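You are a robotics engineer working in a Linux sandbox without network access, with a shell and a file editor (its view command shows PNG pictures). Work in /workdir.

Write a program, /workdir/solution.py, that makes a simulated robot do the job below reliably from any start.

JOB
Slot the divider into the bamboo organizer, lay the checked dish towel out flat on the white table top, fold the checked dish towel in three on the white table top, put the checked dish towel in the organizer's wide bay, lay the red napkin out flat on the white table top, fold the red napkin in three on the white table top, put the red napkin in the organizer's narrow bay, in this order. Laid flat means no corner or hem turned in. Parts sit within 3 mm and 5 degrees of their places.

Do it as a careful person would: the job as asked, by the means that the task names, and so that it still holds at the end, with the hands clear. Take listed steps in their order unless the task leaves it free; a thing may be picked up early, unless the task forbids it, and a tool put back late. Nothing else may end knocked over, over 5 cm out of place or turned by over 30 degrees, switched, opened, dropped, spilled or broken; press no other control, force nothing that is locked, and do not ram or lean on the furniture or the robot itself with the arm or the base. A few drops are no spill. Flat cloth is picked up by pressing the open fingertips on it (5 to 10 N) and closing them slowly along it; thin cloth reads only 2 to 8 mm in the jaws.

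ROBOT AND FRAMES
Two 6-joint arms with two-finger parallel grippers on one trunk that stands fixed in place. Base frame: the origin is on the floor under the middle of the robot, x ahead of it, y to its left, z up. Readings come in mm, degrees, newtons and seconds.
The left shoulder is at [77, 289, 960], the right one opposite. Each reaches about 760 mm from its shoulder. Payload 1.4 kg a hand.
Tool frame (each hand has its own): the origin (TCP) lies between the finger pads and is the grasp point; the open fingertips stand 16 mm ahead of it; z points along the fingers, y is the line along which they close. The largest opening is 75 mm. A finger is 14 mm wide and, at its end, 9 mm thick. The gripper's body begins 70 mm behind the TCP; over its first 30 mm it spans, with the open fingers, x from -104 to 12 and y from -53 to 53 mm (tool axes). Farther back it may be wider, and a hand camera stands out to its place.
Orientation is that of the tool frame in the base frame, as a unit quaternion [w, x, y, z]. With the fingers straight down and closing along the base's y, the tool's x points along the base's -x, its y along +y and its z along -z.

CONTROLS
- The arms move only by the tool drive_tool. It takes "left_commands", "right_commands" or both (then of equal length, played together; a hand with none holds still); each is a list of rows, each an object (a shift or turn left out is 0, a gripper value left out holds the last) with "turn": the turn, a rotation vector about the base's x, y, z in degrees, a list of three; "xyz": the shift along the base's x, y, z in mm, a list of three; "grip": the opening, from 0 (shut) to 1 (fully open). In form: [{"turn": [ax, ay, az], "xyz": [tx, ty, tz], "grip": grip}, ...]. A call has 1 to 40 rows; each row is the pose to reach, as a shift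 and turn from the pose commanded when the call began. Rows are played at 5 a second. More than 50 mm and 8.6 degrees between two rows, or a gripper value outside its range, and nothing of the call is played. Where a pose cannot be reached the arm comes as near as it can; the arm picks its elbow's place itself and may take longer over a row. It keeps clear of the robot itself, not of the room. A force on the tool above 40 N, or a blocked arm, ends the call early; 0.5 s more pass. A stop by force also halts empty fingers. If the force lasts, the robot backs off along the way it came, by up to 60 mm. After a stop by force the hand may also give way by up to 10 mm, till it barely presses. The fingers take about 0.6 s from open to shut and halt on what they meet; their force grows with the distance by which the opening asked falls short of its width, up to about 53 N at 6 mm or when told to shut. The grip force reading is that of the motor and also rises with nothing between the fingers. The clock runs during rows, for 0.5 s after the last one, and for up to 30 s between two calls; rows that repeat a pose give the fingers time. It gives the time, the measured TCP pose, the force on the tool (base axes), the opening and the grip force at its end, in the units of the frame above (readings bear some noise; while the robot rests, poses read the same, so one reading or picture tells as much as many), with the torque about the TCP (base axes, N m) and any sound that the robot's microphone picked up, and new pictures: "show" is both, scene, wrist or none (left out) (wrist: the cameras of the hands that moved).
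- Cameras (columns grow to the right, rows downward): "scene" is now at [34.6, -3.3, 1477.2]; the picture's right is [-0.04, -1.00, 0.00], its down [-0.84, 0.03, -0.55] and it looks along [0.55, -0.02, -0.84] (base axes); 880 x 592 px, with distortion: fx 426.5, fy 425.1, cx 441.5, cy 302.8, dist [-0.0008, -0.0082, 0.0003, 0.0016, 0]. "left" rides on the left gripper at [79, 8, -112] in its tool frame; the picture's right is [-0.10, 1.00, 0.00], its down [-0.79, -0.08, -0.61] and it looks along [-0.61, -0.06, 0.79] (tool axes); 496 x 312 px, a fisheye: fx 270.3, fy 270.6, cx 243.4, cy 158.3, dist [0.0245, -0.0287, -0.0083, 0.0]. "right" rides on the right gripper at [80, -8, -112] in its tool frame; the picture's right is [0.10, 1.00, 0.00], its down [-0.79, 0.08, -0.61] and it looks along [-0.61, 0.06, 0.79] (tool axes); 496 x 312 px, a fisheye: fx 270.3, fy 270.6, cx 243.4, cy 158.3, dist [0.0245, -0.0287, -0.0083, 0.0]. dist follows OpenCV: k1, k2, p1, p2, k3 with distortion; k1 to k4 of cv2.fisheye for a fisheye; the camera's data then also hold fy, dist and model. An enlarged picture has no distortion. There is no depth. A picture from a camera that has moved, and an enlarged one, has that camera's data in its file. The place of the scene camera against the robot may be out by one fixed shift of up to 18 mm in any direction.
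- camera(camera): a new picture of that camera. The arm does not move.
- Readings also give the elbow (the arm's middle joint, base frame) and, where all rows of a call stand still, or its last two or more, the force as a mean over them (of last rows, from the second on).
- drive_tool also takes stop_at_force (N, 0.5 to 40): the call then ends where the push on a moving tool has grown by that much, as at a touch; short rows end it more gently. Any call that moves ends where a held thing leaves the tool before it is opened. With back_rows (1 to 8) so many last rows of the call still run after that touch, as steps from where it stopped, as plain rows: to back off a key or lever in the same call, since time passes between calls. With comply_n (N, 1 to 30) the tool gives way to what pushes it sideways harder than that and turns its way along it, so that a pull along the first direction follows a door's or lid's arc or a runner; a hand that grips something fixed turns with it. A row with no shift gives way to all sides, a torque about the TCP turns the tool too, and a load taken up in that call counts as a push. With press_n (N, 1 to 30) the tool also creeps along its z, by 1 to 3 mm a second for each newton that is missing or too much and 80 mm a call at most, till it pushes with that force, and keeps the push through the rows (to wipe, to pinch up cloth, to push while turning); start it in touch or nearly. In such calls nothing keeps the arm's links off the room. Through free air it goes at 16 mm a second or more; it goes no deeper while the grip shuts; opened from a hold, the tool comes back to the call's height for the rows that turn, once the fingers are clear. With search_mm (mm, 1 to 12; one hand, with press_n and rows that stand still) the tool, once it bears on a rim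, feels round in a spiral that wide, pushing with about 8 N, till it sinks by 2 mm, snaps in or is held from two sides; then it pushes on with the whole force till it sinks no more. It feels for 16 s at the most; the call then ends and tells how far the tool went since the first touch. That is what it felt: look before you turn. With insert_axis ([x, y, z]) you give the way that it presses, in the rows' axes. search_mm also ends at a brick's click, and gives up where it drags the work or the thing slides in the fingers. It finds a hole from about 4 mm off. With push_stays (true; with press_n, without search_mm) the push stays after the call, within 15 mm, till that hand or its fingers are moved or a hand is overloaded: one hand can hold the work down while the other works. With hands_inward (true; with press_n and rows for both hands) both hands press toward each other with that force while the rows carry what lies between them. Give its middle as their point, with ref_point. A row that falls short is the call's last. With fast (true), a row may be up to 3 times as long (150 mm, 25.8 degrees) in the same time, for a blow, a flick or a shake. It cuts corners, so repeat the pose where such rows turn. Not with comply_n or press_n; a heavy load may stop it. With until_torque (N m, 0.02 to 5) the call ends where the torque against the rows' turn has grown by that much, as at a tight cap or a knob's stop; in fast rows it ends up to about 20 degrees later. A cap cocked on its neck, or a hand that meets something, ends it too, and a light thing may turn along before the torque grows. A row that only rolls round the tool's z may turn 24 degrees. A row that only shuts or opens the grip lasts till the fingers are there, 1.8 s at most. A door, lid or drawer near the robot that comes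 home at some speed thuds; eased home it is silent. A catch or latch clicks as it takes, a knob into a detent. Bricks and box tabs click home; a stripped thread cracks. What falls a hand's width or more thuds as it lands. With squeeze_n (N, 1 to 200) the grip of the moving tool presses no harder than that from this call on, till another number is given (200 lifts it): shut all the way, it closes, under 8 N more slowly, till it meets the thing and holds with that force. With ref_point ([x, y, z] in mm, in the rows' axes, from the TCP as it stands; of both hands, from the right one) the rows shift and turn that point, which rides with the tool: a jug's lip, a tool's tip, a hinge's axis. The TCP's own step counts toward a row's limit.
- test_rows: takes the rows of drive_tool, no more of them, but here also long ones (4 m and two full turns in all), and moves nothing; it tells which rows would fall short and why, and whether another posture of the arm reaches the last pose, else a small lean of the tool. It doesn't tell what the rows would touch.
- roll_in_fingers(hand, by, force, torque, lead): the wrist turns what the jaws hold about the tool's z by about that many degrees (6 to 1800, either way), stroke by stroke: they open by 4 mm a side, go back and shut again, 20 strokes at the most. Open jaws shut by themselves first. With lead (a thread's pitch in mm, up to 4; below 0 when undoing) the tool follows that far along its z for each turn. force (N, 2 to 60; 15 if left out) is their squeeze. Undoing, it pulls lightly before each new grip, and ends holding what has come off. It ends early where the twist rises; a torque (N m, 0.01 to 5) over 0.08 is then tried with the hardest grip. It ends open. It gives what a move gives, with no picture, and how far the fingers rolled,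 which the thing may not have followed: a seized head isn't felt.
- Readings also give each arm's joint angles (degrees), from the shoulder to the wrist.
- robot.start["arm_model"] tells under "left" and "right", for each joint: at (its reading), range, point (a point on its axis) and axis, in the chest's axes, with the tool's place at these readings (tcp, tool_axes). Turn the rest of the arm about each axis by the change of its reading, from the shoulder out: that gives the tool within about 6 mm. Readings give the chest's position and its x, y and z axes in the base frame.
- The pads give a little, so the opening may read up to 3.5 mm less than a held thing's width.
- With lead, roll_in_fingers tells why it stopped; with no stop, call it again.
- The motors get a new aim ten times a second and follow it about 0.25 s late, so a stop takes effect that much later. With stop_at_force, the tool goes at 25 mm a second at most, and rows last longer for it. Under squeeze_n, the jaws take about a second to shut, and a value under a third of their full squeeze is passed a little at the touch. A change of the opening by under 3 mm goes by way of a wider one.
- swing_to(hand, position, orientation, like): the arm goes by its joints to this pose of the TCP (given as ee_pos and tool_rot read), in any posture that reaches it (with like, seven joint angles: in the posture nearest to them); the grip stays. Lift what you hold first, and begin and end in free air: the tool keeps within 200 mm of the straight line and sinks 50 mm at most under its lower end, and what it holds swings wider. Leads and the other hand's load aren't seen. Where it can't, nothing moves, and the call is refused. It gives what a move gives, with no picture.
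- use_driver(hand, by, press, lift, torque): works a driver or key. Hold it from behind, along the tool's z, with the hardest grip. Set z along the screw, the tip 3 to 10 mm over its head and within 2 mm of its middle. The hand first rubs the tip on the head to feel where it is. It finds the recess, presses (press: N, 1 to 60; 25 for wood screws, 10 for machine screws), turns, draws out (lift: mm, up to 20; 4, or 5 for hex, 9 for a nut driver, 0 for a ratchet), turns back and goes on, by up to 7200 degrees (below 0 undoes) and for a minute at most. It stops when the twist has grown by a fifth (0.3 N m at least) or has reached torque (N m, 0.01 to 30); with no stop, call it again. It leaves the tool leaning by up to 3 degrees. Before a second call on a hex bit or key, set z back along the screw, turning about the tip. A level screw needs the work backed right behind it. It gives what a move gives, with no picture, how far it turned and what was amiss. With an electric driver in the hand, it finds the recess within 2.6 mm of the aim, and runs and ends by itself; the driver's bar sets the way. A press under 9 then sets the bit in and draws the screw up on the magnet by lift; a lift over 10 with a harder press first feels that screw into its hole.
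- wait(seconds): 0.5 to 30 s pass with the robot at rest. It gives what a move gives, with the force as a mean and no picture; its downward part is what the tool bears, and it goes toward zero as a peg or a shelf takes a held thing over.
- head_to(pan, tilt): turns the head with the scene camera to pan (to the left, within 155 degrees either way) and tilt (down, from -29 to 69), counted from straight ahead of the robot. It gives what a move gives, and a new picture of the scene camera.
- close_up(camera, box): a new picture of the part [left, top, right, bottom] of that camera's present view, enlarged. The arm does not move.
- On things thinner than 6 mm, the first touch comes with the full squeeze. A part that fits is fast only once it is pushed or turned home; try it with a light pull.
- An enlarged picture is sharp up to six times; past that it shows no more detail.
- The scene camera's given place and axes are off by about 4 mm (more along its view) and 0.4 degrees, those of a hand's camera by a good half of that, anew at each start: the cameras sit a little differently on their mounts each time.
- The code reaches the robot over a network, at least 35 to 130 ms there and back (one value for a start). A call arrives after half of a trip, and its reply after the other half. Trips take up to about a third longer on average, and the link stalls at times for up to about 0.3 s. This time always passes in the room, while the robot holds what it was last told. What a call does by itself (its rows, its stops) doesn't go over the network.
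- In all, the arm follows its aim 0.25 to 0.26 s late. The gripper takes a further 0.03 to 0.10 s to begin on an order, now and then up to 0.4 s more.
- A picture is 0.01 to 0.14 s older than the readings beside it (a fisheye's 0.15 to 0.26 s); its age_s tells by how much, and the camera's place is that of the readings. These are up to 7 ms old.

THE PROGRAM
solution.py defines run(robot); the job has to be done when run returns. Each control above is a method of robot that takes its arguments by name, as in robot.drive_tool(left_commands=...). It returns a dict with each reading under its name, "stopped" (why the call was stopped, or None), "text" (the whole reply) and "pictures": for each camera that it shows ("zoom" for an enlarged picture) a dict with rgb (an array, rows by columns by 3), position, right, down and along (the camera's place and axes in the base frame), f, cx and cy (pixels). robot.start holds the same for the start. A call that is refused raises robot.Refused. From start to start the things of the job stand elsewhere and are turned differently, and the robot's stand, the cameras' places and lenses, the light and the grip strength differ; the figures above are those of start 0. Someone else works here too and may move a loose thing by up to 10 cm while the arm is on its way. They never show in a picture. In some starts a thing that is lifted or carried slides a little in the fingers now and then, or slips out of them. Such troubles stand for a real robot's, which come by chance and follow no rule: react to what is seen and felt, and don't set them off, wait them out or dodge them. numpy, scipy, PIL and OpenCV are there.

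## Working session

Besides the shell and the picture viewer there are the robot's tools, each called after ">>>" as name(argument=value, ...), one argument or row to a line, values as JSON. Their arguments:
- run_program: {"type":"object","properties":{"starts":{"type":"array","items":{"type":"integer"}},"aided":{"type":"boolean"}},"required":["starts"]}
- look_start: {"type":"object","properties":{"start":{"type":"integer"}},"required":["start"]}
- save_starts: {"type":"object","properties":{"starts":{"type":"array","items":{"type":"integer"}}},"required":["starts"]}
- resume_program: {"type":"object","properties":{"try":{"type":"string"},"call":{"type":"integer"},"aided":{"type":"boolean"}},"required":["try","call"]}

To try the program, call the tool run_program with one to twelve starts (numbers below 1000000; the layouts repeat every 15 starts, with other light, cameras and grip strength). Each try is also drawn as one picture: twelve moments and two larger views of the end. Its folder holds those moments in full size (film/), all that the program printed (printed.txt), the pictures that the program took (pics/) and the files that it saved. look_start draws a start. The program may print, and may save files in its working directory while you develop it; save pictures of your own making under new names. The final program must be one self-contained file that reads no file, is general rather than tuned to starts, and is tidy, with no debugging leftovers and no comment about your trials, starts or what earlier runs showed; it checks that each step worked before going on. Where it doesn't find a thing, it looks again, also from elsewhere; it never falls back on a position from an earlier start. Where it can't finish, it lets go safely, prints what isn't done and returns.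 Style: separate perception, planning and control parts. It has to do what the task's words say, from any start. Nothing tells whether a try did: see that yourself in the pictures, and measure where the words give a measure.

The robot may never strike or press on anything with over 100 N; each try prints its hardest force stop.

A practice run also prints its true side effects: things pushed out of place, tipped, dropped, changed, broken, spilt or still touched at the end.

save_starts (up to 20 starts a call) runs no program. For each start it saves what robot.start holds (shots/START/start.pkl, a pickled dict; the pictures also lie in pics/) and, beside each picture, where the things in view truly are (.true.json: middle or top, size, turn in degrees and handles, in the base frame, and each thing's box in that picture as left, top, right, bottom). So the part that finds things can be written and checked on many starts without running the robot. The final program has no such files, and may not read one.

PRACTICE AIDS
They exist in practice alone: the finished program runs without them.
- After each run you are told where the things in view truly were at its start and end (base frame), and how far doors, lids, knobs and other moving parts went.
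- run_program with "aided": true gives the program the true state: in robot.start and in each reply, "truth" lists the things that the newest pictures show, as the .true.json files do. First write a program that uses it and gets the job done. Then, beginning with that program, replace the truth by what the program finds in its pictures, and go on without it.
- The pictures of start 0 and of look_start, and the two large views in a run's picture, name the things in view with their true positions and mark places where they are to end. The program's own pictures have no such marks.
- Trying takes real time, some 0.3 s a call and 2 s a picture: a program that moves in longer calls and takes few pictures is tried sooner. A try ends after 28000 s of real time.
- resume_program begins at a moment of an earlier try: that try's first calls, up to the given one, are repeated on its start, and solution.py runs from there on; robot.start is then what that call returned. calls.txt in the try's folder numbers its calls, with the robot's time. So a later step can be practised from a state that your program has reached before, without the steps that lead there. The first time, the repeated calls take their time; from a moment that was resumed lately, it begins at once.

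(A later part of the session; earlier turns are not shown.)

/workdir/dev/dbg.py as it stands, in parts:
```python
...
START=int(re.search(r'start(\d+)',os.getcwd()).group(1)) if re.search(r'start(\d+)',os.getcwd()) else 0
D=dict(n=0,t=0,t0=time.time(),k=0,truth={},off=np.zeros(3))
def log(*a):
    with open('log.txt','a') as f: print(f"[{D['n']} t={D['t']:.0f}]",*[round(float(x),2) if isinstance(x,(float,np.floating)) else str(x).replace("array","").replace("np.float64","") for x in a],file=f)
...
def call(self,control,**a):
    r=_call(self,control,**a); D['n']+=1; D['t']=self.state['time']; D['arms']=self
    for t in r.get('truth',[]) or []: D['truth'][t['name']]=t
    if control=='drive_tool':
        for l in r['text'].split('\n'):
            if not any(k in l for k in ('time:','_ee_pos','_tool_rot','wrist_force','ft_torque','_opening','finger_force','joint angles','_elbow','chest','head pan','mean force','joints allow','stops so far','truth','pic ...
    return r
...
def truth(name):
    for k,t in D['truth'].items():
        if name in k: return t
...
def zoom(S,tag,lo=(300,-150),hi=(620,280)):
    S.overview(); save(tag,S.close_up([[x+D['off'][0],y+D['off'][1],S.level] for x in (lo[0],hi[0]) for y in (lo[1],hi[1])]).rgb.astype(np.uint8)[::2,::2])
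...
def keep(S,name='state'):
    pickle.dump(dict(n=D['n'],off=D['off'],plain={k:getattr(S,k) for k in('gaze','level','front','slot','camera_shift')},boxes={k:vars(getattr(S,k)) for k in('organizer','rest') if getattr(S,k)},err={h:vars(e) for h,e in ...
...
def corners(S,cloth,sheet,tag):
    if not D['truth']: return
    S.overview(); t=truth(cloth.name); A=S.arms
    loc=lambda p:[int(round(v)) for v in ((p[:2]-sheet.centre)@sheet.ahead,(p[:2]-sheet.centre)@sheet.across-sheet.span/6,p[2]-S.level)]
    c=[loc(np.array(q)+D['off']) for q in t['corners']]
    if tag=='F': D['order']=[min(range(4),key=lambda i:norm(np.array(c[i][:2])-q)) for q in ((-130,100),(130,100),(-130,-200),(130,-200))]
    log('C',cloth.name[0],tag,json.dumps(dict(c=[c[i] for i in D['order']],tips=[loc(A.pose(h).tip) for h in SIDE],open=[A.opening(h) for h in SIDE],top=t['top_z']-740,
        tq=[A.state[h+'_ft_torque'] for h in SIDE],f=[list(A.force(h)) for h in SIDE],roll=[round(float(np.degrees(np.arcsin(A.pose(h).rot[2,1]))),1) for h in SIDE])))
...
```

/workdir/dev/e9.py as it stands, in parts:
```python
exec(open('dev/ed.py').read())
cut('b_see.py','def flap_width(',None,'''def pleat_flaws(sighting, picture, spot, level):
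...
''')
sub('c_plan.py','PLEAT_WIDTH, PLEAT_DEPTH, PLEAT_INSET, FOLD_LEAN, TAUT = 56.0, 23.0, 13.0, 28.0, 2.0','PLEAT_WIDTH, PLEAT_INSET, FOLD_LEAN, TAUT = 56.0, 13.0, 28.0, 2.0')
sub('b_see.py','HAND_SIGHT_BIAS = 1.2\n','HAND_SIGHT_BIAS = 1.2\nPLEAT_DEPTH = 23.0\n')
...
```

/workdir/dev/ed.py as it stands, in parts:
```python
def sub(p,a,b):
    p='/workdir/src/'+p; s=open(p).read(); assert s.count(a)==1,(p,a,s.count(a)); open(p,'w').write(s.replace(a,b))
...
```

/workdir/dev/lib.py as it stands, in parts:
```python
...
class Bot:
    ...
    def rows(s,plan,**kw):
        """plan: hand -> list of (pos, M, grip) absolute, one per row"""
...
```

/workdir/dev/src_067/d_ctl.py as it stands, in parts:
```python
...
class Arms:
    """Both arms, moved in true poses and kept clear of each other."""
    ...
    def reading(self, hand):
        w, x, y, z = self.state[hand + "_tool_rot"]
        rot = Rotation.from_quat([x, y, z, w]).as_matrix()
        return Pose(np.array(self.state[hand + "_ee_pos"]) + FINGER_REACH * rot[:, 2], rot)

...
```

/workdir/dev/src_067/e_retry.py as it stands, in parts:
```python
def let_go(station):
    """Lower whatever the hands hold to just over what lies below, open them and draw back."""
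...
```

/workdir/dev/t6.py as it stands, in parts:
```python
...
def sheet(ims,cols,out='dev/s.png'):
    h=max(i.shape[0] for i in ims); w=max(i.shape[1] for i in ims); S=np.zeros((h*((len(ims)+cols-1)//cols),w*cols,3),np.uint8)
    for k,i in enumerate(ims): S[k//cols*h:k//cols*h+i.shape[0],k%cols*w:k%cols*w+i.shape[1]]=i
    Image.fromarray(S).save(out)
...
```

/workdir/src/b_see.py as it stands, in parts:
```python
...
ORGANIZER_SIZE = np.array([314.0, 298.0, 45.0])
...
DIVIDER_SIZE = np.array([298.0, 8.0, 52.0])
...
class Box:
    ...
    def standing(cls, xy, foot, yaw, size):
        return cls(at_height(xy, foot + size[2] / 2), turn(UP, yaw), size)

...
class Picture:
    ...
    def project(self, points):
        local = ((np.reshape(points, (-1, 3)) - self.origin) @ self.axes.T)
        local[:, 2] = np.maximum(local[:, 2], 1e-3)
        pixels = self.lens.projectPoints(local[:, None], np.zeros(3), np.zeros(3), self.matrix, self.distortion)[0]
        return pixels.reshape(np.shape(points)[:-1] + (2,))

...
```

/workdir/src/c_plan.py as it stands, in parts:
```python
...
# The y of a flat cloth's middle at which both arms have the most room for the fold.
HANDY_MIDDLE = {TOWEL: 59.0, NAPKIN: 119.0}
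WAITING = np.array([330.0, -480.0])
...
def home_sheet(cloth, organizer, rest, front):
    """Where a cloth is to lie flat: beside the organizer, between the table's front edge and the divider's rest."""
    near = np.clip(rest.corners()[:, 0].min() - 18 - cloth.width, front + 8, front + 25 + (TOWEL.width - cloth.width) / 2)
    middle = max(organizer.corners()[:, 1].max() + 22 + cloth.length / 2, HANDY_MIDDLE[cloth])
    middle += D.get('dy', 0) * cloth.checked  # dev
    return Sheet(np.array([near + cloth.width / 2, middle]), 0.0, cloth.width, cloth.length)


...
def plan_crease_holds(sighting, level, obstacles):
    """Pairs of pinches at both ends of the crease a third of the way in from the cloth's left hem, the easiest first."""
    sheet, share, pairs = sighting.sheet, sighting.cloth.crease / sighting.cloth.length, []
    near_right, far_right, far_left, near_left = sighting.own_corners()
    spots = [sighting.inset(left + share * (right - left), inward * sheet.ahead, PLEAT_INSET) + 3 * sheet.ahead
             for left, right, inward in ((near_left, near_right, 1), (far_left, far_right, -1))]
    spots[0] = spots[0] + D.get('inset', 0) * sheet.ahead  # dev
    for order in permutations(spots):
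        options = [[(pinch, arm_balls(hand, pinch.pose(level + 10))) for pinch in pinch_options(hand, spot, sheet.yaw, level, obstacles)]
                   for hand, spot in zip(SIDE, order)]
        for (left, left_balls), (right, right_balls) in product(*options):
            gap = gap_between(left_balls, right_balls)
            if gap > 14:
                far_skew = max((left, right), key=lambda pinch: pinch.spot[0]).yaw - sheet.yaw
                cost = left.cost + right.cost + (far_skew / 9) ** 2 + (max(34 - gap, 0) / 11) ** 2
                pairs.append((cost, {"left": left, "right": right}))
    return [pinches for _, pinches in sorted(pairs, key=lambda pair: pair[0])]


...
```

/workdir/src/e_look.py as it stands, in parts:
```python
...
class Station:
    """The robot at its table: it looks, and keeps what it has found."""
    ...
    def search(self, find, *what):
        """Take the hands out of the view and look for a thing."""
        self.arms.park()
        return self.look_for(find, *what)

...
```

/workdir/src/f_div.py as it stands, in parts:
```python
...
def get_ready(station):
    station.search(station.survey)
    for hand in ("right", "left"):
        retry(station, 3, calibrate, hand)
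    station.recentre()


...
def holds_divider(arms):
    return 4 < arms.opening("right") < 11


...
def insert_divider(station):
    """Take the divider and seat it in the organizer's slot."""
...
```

View /workdir/dev/s.png

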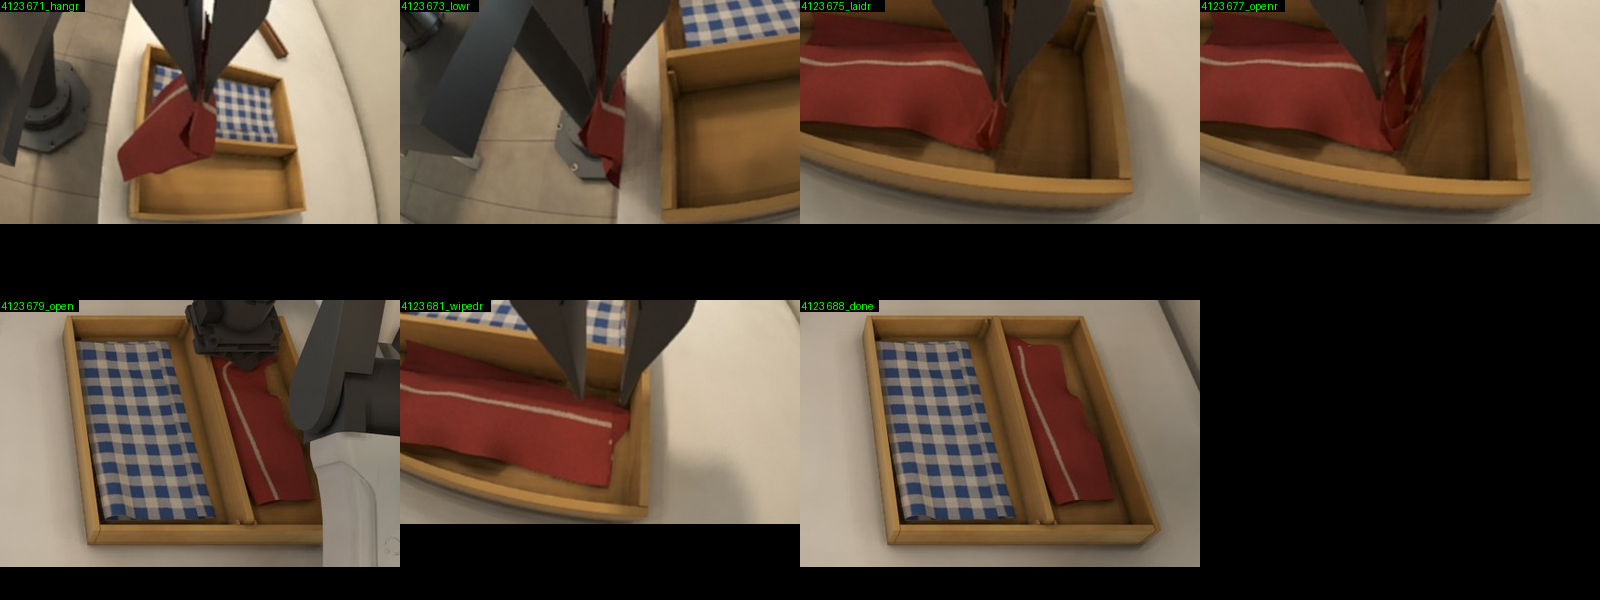

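```bash
cd /workdir; for r in 052_start3005 052_start3007 053_start3002 053_start3003; do echo == $r; grep -v '^\s' runs/$r/log.txt | grep -B4 -A3 -m1 -E 'SETBACK the (held|divider is not in the hand)' | sed 's/  */ /g' | cut -c1-190; done; echo; grep -l 'left the tool' runs/*/log.txt | tr '\n' ' '; echo; python3 - <<'E'
import glob,re
n=0
for f in sorted(glob.glob('/workdir/runs/*_start*/log.txt')):
    T=open(f).read()
    if re.search(r'\] closed',T): n+=1
print('runs with a divider grasp',n)
E
```

```text
== 052_start3005
[78 t=104] lead (([ 479, -342, 808]), 179, 4, ([770, 845])) (([ 476, -322, 762]), 0, 0, ([740, 785])) [ 4.4 -0.4 -1.6] 7.3
[80 t=109] pressed 6 [ 5.9 0.3 16.2]
[81 t=109] press (([ 492, -344, 791]), 179, 8, ([745, 838])) (([ 482, -323, 762]), 0, 0, ([740, 785])) [ 1.1 -0.3 5.3] 7.3
[85 t=116] organizer [ 479. -322.2] -0.81 815.35
[85 t=116] SETBACK the divider is not in the hand
[85 t=116] ROUND 1
[86 t=117] ! stopped in row 1 (right hand): the held thing left the tool; the commanded pose is now the measured one
[89 t=120] organizer [ 479.1 -322.3] -0.79 956.23
== 052_start3007
[155 t=211] in organizer [-3. -0.8 -0. ] 0.53 342.91
[158 t=216] divider fit [-1.5 -0.3 -0. ] 315.49 meas [ 466.7 -352.6 771. ] 0.53 0.02 true [472.0, -351.0, 771.0] -179.0 [745.0, 797.0]
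[163 t=229] closed 7.9 [ 0.2 0.4 -1. ]
[164 t=232] ! stopped in row 11 (right hand): the held thing left the tool; the commanded pose is now the measured one
[164 t=232] SETBACK the held thing slipped out
[164 t=232] ROUND 3
[167 t=234] organizer [ 470.9 -328.9] 0.89 935.12
[167 t=234] divider fit [-1.8 0.3 -0.2] 226.53 meas [ 469.7 -361.7 790.8] 1.52 7.46 true [471.0, -351.0, 771.0] -179.0 [745.0, 797.0]
== 053_start3002
[60 t=76] closed 7.4 [ 2.3 -2.1 1.9]
[64 t=83] organizer [ 484.9 -322.2] -0.09 633.26
[81 t=99] organizer [ 484.9 -322.2] -0.1 643.32
[84 t=105] ! stopped in row 5 (right hand): the held thing left the tool; the commanded pose is now the measured one
[84 t=105] SETBACK the held thing slipped out
[84 t=105] Traceback (most recent call last):
<run_path>.Setback: the held thing slipped out

== 053_start3003
[49 t=58] recentre [ 7.5 -10.9 8.1] [-2.8 0.9 0.2]
[54 t=64] divider fit [ 0. -0. -0.] 443.56 meas [652.7 2.6 772. ] -86.22 0.01 true [653.0, 2.0, 772.0] -86.0 [746.0, 798.0]
[59 t=78] closed 7.5 [ 0.4 4. -1.7]
[63 t=84] organizer [ 485. -322.1] 0.22 714.21
[67 t=91] SETBACK the divider is not in the hand
[67 t=91] Traceback (most recent call last):
<run_path>.Setback: the divider is not in the hand


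runs/012_start1/log.txt runs/012_start14/log.txt runs/013_start12/log.txt runs/015_start11/log.txt runs/015_start12/log.txt runs/015_start3/log.txt runs/015_start4/log.txt runs/015_start5/log.txt runs/015_start7/log.txt runs/015_start8/log.txt runs/017_start12/log.txt runs/018_start0/log.txt runs/018_start1/log.txt runs/018_start11/log.txt runs/018_start3/log.txt runs/018_start7/log.txt runs/018_start8/log.txt runs/019_start3/log.txt runs/030_start101/log.txt runs/033_start2/log.txt runs/035_start48/log.txt runs/038_start31/log.txt runs/038_start56/log.txt runs/043_start1/log.txt runs/043_start26/log.txt runs/043_start7/log.txt runs/046_start1/log.txt runs/046_start31/log.txt runs/046_start7/log.txt runs/047_start2004/log.txt runs/047_start2007/log.txt runs/047_start2009/log.txt runs/051_start3007/log.txt runs/051_start3009/log.txt runs/052_start3005/log.txt runs/052_start3007/log.txt runs/053_start3002/log.txt runs/055_start3012/log.txt runs/055_start3016/log.txt runs/055_start3018/log.txt runs/055_start3020/log.txt runs/058_start3012/log.txt runs/059_start3022/log.txt runs/059_start3023/log.txt runs/059_start3024/log.txt runs/059_start3026/log.txt runs/059_start3027/log.txt runs/059_start3030/log.txt runs/062_start4027/log.txt runs/062_start4029/log.txt runs/062_start4035/log.txt runs/062_start4043/log.txt runs/062_start4048/log.txt runs/063_start4067/log.txt runs/063_start4072/log.txt runs/063_start4079/log.txt runs/064_start4103/log.txt runs/065_start4107/log.txt runs/065_start4109/log.txt runs/065_start4113/log.txt runs/065_start4115/log.txt runs/065_start4116/log.txt runs/066_start4124/log.txt runs/066_start4125/log.txt runs/066_start4126/log.txt runs/066_start4128/log.txt runs/066_start4131/log.txt runs/068_start4141/log.txt runs/068_start4142/log.txt runs/068_start4143/log.txt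 runs/068_start4146/log.txt runs/068_start4147/log.txt runs/068_start4148/log.txt runs/068_start4149/log.txt runs/069_start4156/log.txt 
runs with a divider grasp 192
```

```bash
cd /workdir; cat > /tmp/e.py <<'E'
exec(open('dev/ed.py').read())
sub('c_plan.py','''    spots[0] = spots[0] + D.get('inset', 0) * sheet.ahead  # dev
''','')
sub('c_plan.py','NAPKIN: 119.0','NAPKIN: 110.0')
sub('c_plan.py','''    middle += D.get('dy', 0) * cloth.checked  # dev
''','')
E
python3 /tmp/e.py; cp -r src dev/src_069; grep -h -B1 'left the tool' runs/068_start414[1-3]/log.txt runs/069_start4156/log.txt | cut -c1-110 | head -12
cat > dev/drop.py <<'E'
_play=Arms.play
def play(self,rows,grips=None,heed_slips=True,**o):
    if D.get('drop') and holds_divider(self) and not grips and 'right' in rows:
        D['held']=D.get('held',0)+1
        k,share=D['drop']
        if D['held']==k:
            D['drop']=None; n=max(int(share*len(rows['right'])),1); P=rows['right']
            log('DROP',k,n,len(P),P[n-1].tip)
            _play(self,{'right':P[:n]+P[n-1:n]*2},{'right':[0]*(n-1)+[16,16,0]},False); _play(self,{'right':[self.reading('right')]*3},{'right':0},False)
            return 'the held thing left the tool'
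    return _play(self,rows,grips,heed_slips,**o)
Arms.play=play
DROPS=[(1,.5),(1,.9),(2,.25),(2,.5),(2,.75),(2,1),(3,.4),(6,.5),(6,1),(7,.3),(7,.6),(7,1)]
E
cat > dev/y24.py <<'E'
@guarded
def run(robot):
    S=Station(robot); get_ready(S); D['drop']=DROPS[START%12]
    try: insert_divider(S)
    except Setback: let_go(S)
    S.search(S.find_organizer); log('truth',truth('divider')); keep(S,'s1')
    zoom(S,'all',(300,-520),(850,250))
    t=truth('divider'); c=np.array(t['centre'])+D['off']
    for name,pts in (('org',Box.standing(S.organizer.centre[:2],S.level,0,ORGANIZER_SIZE+20).corners()),('div',Box.standing(c[:2],S.level,t['yaw'],DIVIDER_SIZE+[20,70,0]).corners())):
        px=S.scene.project(pts); box=np.r_[px.min(0)-10,px.max(0)+10]
        d=S.arms.call('close_up',camera='scene',box=[int(v) for v in box])['pictures']['zoom']; pickle.dump((d,t),open(name+'.pkl','wb'))
    pickle.dump(S.arms.call('camera',camera='scene')['pictures']['scene'],open('scene.pkl','wb'))
E
dev/mk.sh dbg.py drop.py y24.py
```

```text
[171 t=235] C c L {"c": [[-130, 124, 1], [136, 118, 5], [-131, -260, 1], [134, -259, 1]], "tips": [[125, -9, 4
[172 t=238]    ! stopped in row 4 (left hand): the held thing left the tool; the commanded pose is now the mea
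--
[216 t=294] C c L {"c": [[-133, -257, 1], [-128, 124, 1], [133, -262, 1], [137, 121, 5]], "tips": [[129, -7, 4
[218 t=304]    ! stopped in row 4 (right hand): the held thing left the tool; the commanded pose is now the me
--
[563 t=796] match right [ 0. -3.] 0.97 z -1.43 off [0.1 2.6]
[570 t=810]    ! stopped in row 14 (right hand): the held thing left the tool; the commanded pose is now the m
--
[389 t=550] match right [ 3. -1.] 0.97 z -0.89 off [-3.1  0.6]
[396 t=564]    ! stopped in row 14 (right hand): the held thing left the tool; the commanded pose is now the m
--
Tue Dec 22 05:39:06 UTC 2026
```

>>> run_program(
  starts=[4200,4201,4202,4203,4204,4205,4206,4207,4208,4209,4210,4211],
  aided=true,
)

```text
start 4200: the program ran to its end; ended at 93 s after 71 calls; force stops 0; side effects: none; picture: runs/070_start4200/film.png
truly, at the start (base frame, mm): bamboo divider middle [633.0, 25.0, 772.0], turned -69.0 degrees; checked dish towel middle [470.0, 49.0, 759.0]; white table top top [635.0, -22.0, 740.0], turned 90.0 degrees; organizer's wide bay top [485.0, -261.0, 744.0], turned 0.0 degrees; red napkin middle [466.0, 353.0, 762.0]; organizer's narrow bay top [485.0, -407.0, 744.0], turned 0.0 degrees; bamboo organizer middle [485.0, -322.0, 762.0], turned 0.0 degrees; slotted rest middle [633.0, 25.0, 751.0], turned -69.0 degrees
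truly, at the end (base frame, mm): bamboo divider middle [616.0, 23.0, 772.0], turned -83.0 degrees; checked dish towel middle [470.0, 49.0, 759.0]; white table top top [635.0, -22.0, 740.0], turned 90.0 degrees; organizer's wide bay top [485.0, -261.0, 744.0], turned 0.0 degrees; red napkin middle [466.0, 353.0, 762.0]; organizer's narrow bay top [485.0, -407.0, 744.0], turned 0.0 degrees; bamboo organizer middle [485.0, -322.0, 762.0], turned 0.0 degrees

start 4201: the program ran to its end; ended at 90 s after 69 calls; force stops 0; side effects: none; picture: runs/070_start4201/film.png
truly, at the start (base frame, mm): bamboo divider middle [677.0, 41.0, 772.0], turned -92.0 degrees; checked dish towel middle [470.0, 50.0, 759.0]; white table top top [635.0, -22.0, 740.0], turned 90.0 degrees; organizer's wide bay top [485.0, -260.0, 744.0], turned 0.0 degrees; red napkin middle [466.0, 354.0, 762.0]; organizer's narrow bay top [485.0, -406.0, 744.0], turned 0.0 degrees; bamboo organizer middle [485.0, -322.0, 762.0], turned 0.0 degrees; slotted rest middle [677.0, 41.0, 751.0], turned -92.0 degrees
truly, at the end (base frame, mm): bamboo divider middle [618.0, 35.0, 744.0], turned -90.0 degrees; checked dish towel middle [470.0, 50.0, 759.0]; white table top top [635.0, -22.0, 740.0], turned 90.0 degrees; organizer's wide bay top [485.0, -260.0, 744.0], turned 0.0 degrees; red napkin middle [466.0, 354.0, 762.0]; organizer's narrow bay top [485.0, -406.0, 744.0], turned 0.0 degrees; bamboo organizer middle [485.0, -322.0, 762.0], turned 0.0 degrees

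start 4202: the program ran to its end; ended at 90 s after 70 calls; force stops 0; side effects: none; picture: runs/070_start4202/film.png
truly, at the start (base frame, mm): bamboo divider middle [674.0, 7.0, 772.0], turned -107.0 degrees; checked dish towel middle [470.0, 49.0, 759.0]; white table top top [635.0, -22.0, 740.0], turned 90.0 degrees; organizer's wide bay top [485.0, -261.0, 744.0], turned 0.0 degrees; red napkin middle [466.0, 353.0, 762.0]; organizer's narrow bay top [485.0, -407.0, 744.0], turned 0.0 degrees; bamboo organizer middle [485.0, -322.0, 762.0], turned 0.0 degrees; slotted rest middle [674.0, 7.0, 751.0], turned -107.0 degrees
truly, at the end (base frame, mm): bamboo divider middle [573.0, -20.0, 744.0], turned -119.0 degrees; checked dish towel middle [470.0, 49.0, 758.0]; white table top top [635.0, -22.0, 740.0], turned 90.0 degrees; organizer's wide bay top [485.0, -261.0, 744.0], turned 0.0 degrees; red napkin middle [466.0, 353.0, 762.0]; organizer's narrow bay top [485.0, -407.0, 744.0], turned 0.0 degrees; bamboo organizer middle [485.0, -322.0, 762.0], turned 0.0 degrees

start 4203: the program ran to its end; ended at 99 s after 71 calls; force stops 0; side effects: none; picture: runs/070_start4203/film.png
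truly, at the start (base frame, mm): bamboo divider middle [653.0, 1.0, 772.0], turned -86.0 degrees; checked dish towel middle [470.0, 49.0, 759.0]; white table top top [635.0, -22.0, 740.0], turned 90.0 degrees; organizer's wide bay top [485.0, -261.0, 744.0], turned 0.0 degrees; red napkin middle [466.0, 353.0, 762.0]; organizer's narrow bay top [485.0, -407.0, 744.0], turned 0.0 degrees; bamboo organizer middle [485.0, -322.0, 762.0], turned 0.0 degrees; slotted rest middle [653.0, 1.0, 751.0], turned -86.0 degrees
truly, at the end (base frame, mm): bamboo divider middle [586.0, -138.0, 780.0], turned -90.0 degrees; checked dish towel middle [470.0, 49.0, 759.0]; white table top top [635.0, -22.0, 740.0], turned 90.0 degrees; organizer's wide bay top [485.0, -261.0, 744.0], turned 0.0 degrees; red napkin middle [466.0, 353.0, 762.0]; organizer's narrow bay top [485.0, -407.0, 744.0], turned 0.0 degrees; bamboo organizer middle [485.0, -322.0, 762.0], turned 0.0 degrees

start 4204: the program ran to its end; ended at 89 s after 71 calls; force stops 0; side effects: none; picture: runs/070_start4204/film.png
truly, at the start (base frame, mm): bamboo divider middle [625.0, 5.0, 772.0], turned -87.0 degrees; checked dish towel middle [470.0, 50.0, 759.0]; white table top top [635.0, -22.0, 740.0], turned 90.0 degrees; organizer's wide bay top [485.0, -260.0, 744.0], turned 0.0 degrees; red napkin middle [466.0, 354.0, 762.0]; organizer's narrow bay top [485.0, -406.0, 744.0], turned 0.0 degrees; bamboo organizer middle [485.0, -322.0, 762.0], turned 0.0 degrees; slotted rest middle [625.0, 5.0, 751.0], turned -87.0 degrees
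truly, at the end (base frame, mm): bamboo divider middle [530.0, -280.0, 771.0], turned -133.0 degrees; checked dish towel middle [470.0, 50.0, 759.0]; white table top top [635.0, -22.0, 740.0], turned 90.0 degrees; organizer's wide bay top [485.0, -260.0, 744.0], turned 0.0 degrees; red napkin middle [466.0, 354.0, 762.0]; organizer's narrow bay top [485.0, -406.0, 744.0], turned 0.0 degrees; bamboo organizer middle [485.0, -322.0, 762.0], turned 0.0 degrees

start 4205: the program ran to its end; ended at 88 s after 70 calls; force stops 0; side effects: none; picture: runs/070_start4205/film.png
truly, at the start (base frame, mm): bamboo divider middle [650.0, 34.0, 772.0], turned -70.0 degrees; checked dish towel middle [470.0, 49.0, 759.0]; white table top top [635.0, -22.0, 740.0], turned 90.0 degrees; organizer's wide bay top [485.0, -261.0, 744.0], turned 0.0 degrees; red napkin middle [466.0, 353.0, 762.0]; organizer's narrow bay top [485.0, -407.0, 744.0], turned 0.0 degrees; bamboo organizer middle [485.0, -322.0, 762.0], turned 0.0 degrees; slotted rest middle [650.0, 34.0, 751.0], turned -70.0 degrees
truly, at the end (base frame, mm): bamboo divider middle [491.0, -312.0, 771.0], turned -139.0 degrees; checked dish towel middle [470.0, 49.0, 759.0]; white table top top [635.0, -22.0, 740.0], turned 90.0 degrees; organizer's wide bay top [485.0, -261.0, 744.0], turned 0.0 degrees; red napkin middle [466.0, 353.0, 762.0]; organizer's narrow bay top [485.0, -407.0, 744.0], turned 0.0 degrees; bamboo organizer middle [485.0, -322.0, 762.0], turned 0.0 degrees

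start 4206: the program ran to its end; ended at 98 s after 74 calls; force stops 0; side effects: none; picture: runs/070_start4206/film.png
truly, at the start (base frame, mm): bamboo divider middle [610.0, 19.0, 772.0], turned -91.0 degrees; checked dish towel middle [470.0, 50.0, 759.0]; white table top top [635.0, -22.0, 740.0], turned 90.0 degrees; organizer's wide bay top [485.0, -260.0, 744.0], turned 0.0 degrees; red napkin middle [466.0, 354.0, 762.0]; organizer's narrow bay top [485.0, -406.0, 744.0], turned 0.0 degrees; bamboo organizer middle [485.0, -322.0, 762.0], turned 0.0 degrees; slotted rest middle [610.0, 19.0, 751.0], turned -91.0 degrees
truly, at the end (base frame, mm): bamboo divider middle [483.0, -319.0, 771.0], turned -140.0 degrees; checked dish towel middle [470.0, 50.0, 759.0]; white table top top [635.0, -22.0, 740.0], turned 90.0 degrees; organizer's wide bay top [485.0, -260.0, 744.0], turned 0.0 degrees; red napkin middle [466.0, 354.0, 762.0]; organizer's narrow bay top [485.0, -406.0, 744.0], turned 0.0 degrees; bamboo organizer middle [485.0, -322.0, 762.0], turned 0.0 degrees

start 4207: the program ran to its end; ended at 124 s after 101 calls; force stops 0; side effects: none; picture: runs/070_start4207/film.png
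truly, at the start (base frame, mm): bamboo divider middle [704.0, -12.0, 772.0], turned -117.0 degrees; checked dish towel middle [470.0, 49.0, 759.0]; white table top top [635.0, -22.0, 740.0], turned 90.0 degrees; organizer's wide bay top [485.0, -261.0, 744.0], turned 0.0 degrees; red napkin middle [466.0, 353.0, 762.0]; organizer's narrow bay top [485.0, -407.0, 744.0], turned 0.0 degrees; bamboo organizer middle [485.0, -322.0, 762.0], turned 0.0 degrees
truly, at the end (base frame, mm): bamboo divider middle [484.0, -345.0, 771.0], turned -180.0 degrees; checked dish towel middle [470.0, 49.0, 759.0]; white table top top [635.0, -22.0, 740.0], turned 90.0 degrees; organizer's wide bay top [484.0, -261.0, 744.0], turned 0.0 degrees; red napkin middle [466.0, 353.0, 762.0]; organizer's narrow bay top [484.0, -407.0, 744.0], turned 0.0 degrees; bamboo organizer middle [484.0, -322.0, 762.0], turned 0.0 degrees

start 4208: the program ran to its end; ended at 102 s after 76 calls; force stops 0; side effects: none; picture: runs/070_start4208/film.png
truly, at the start (base frame, mm): bamboo divider middle [615.0, 18.0, 772.0], turned -88.0 degrees; checked dish towel middle [470.0, 49.0, 759.0]; white table top top [635.0, -22.0, 740.0], turned 90.0 degrees; organizer's wide bay top [485.0, -261.0, 744.0], turned 0.0 degrees; red napkin middle [466.0, 353.0, 762.0]; organizer's narrow bay top [485.0, -407.0, 744.0], turned 0.0 degrees; bamboo organizer middle [485.0, -322.0, 762.0], turned 0.0 degrees; slotted rest middle [615.0, 18.0, 751.0], turned -88.0 degrees
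truly, at the end (base frame, mm): bamboo divider middle [493.0, -367.0, 770.0], turned 176.0 degrees; checked dish towel middle [470.0, 49.0, 759.0]; white table top top [635.0, -22.0, 740.0], turned 90.0 degrees; organizer's wide bay top [485.0, -260.0, 744.0], turned 0.0 degrees; red napkin middle [466.0, 353.0, 762.0]; organizer's narrow bay top [485.0, -406.0, 744.0], turned 0.0 degrees; bamboo organizer middle [485.0, -322.0, 762.0], turned 0.0 degrees

start 4209: the program ran to its end; ended at 93 s after 78 calls; force stops 0; side effects: none; picture: runs/070_start4209/film.png
truly, at the start (base frame, mm): bamboo divider middle [628.0, 69.0, 772.0], turned -102.0 degrees; checked dish towel middle [470.0, 50.0, 759.0]; white table top top [635.0, -22.0, 740.0], turned 90.0 degrees; organizer's wide bay top [485.0, -260.0, 744.0], turned 0.0 degrees; red napkin middle [466.0, 354.0, 762.0]; organizer's narrow bay top [485.0, -406.0, 744.0], turned 0.0 degrees; bamboo organizer middle [485.0, -322.0, 762.0], turned 0.0 degrees; slotted rest middle [628.0, 69.0, 751.0], turned -102.0 degrees
truly, at the end (base frame, mm): bamboo divider middle [485.0, -324.0, 771.0], turned -149.0 degrees; checked dish towel middle [470.0, 50.0, 759.0]; white table top top [635.0, -22.0, 740.0], turned 90.0 degrees; organizer's wide bay top [485.0, -260.0, 744.0], turned 0.0 degrees; red napkin middle [466.0, 354.0, 762.0]; organizer's narrow bay top [485.0, -406.0, 744.0], turned 0.0 degrees; bamboo organizer middle [485.0, -322.0, 762.0], turned 0.0 degrees

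start 4210: the program ran to its end; ended at 98 s after 78 calls; force stops 0; side effects: none; picture: runs/070_start4210/film.png
truly, at the start (base frame, mm): bamboo divider middle [620.0, 13.0, 772.0], turned -94.0 degrees; checked dish towel middle [470.0, 50.0, 759.0]; white table top top [635.0, -22.0, 740.0], turned 90.0 degrees; organizer's wide bay top [485.0, -260.0, 744.0], turned 0.0 degrees; red napkin middle [466.0, 354.0, 762.0]; organizer's narrow bay top [485.0, -406.0, 744.0], turned 0.0 degrees; bamboo organizer middle [485.0, -322.0, 762.0], turned 0.0 degrees
truly, at the end (base frame, mm): bamboo divider middle [500.0, -342.0, 792.0], turned -176.0 degrees; checked dish towel middle [470.0, 50.0, 759.0]; white table top top [635.0, -22.0, 740.0], turned 90.0 degrees; organizer's wide bay top [485.0, -260.0, 744.0], turned 0.0 degrees; red napkin middle [466.0, 354.0, 762.0]; organizer's narrow bay top [485.0, -406.0, 744.0], turned 0.0 degrees; bamboo organizer middle [485.0, -322.0, 762.0], turned 0.0 degrees

start 4211: the program ran to its end; ended at 97 s after 78 calls; force stops 0; side effects: none; picture: runs/070_start4211/film.png
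truly, at the start (base frame, mm): bamboo divider middle [722.0, -64.0, 772.0], turned -88.0 degrees; checked dish towel middle [470.0, 49.0, 759.0]; white table top top [635.0, -22.0, 740.0], turned 90.0 degrees; organizer's wide bay top [485.0, -261.0, 744.0], turned 0.0 degrees; red napkin middle [466.0, 353.0, 762.0]; organizer's narrow bay top [485.0, -407.0, 744.0], turned 0.0 degrees; bamboo organizer middle [485.0, -322.0, 762.0], turned 0.0 degrees
truly, at the end (base frame, mm): bamboo divider middle [485.0, -344.0, 790.0], turned -180.0 degrees; checked dish towel middle [470.0, 49.0, 759.0]; white table top top [635.0, -22.0, 740.0], turned 90.0 degrees; organizer's wide bay top [485.0, -261.0, 744.0], turned 0.0 degrees; red napkin middle [466.0, 353.0, 762.0]; organizer's narrow bay top [485.0, -407.0, 744.0], turned 0.0 degrees; bamboo organizer middle [485.0, -322.0, 762.0], turned 0.0 degrees
```

```bash
cd /workdir; ls; cat dev/fin.sh; cat dev/mk.sh; wc -l src/*.py; diff -r src dev/src_069 && echo same
```

```text
__pycache__
dev
pics
runs
shots
solution.py
src
src_old1
start0
#!/bin/bash
# final build: the sources without the dev lines
cd /workdir; cat src/[a-z]_*.py | grep -v '# dev$' > solution.py; python3 -m py_compile solution.py && (python3 -m pyflakes solution.py 2>/dev/null; grep -n 'log(\|D\[\|snap(\|keep(\|truth' solution.py; wc -l solution.py; date)
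#!/bin/bash
# solution.py = src parts + the given dev files
cd /workdir; cat src/[a-z]_*.py > solution.py; for f in "$@"; do cat dev/$f >> solution.py; done; python3 -m py_compile solution.py && date
   236 src/a_base.py
   570 src/b_see.py
   376 src/c_plan.py
   257 src/d_ctl.py
   205 src/e_look.py
    21 src/e_retry.py
   168 src/f_div.py
   275 src/g_cloth.py
    19 src/h_run.py
  2127 total
same
```

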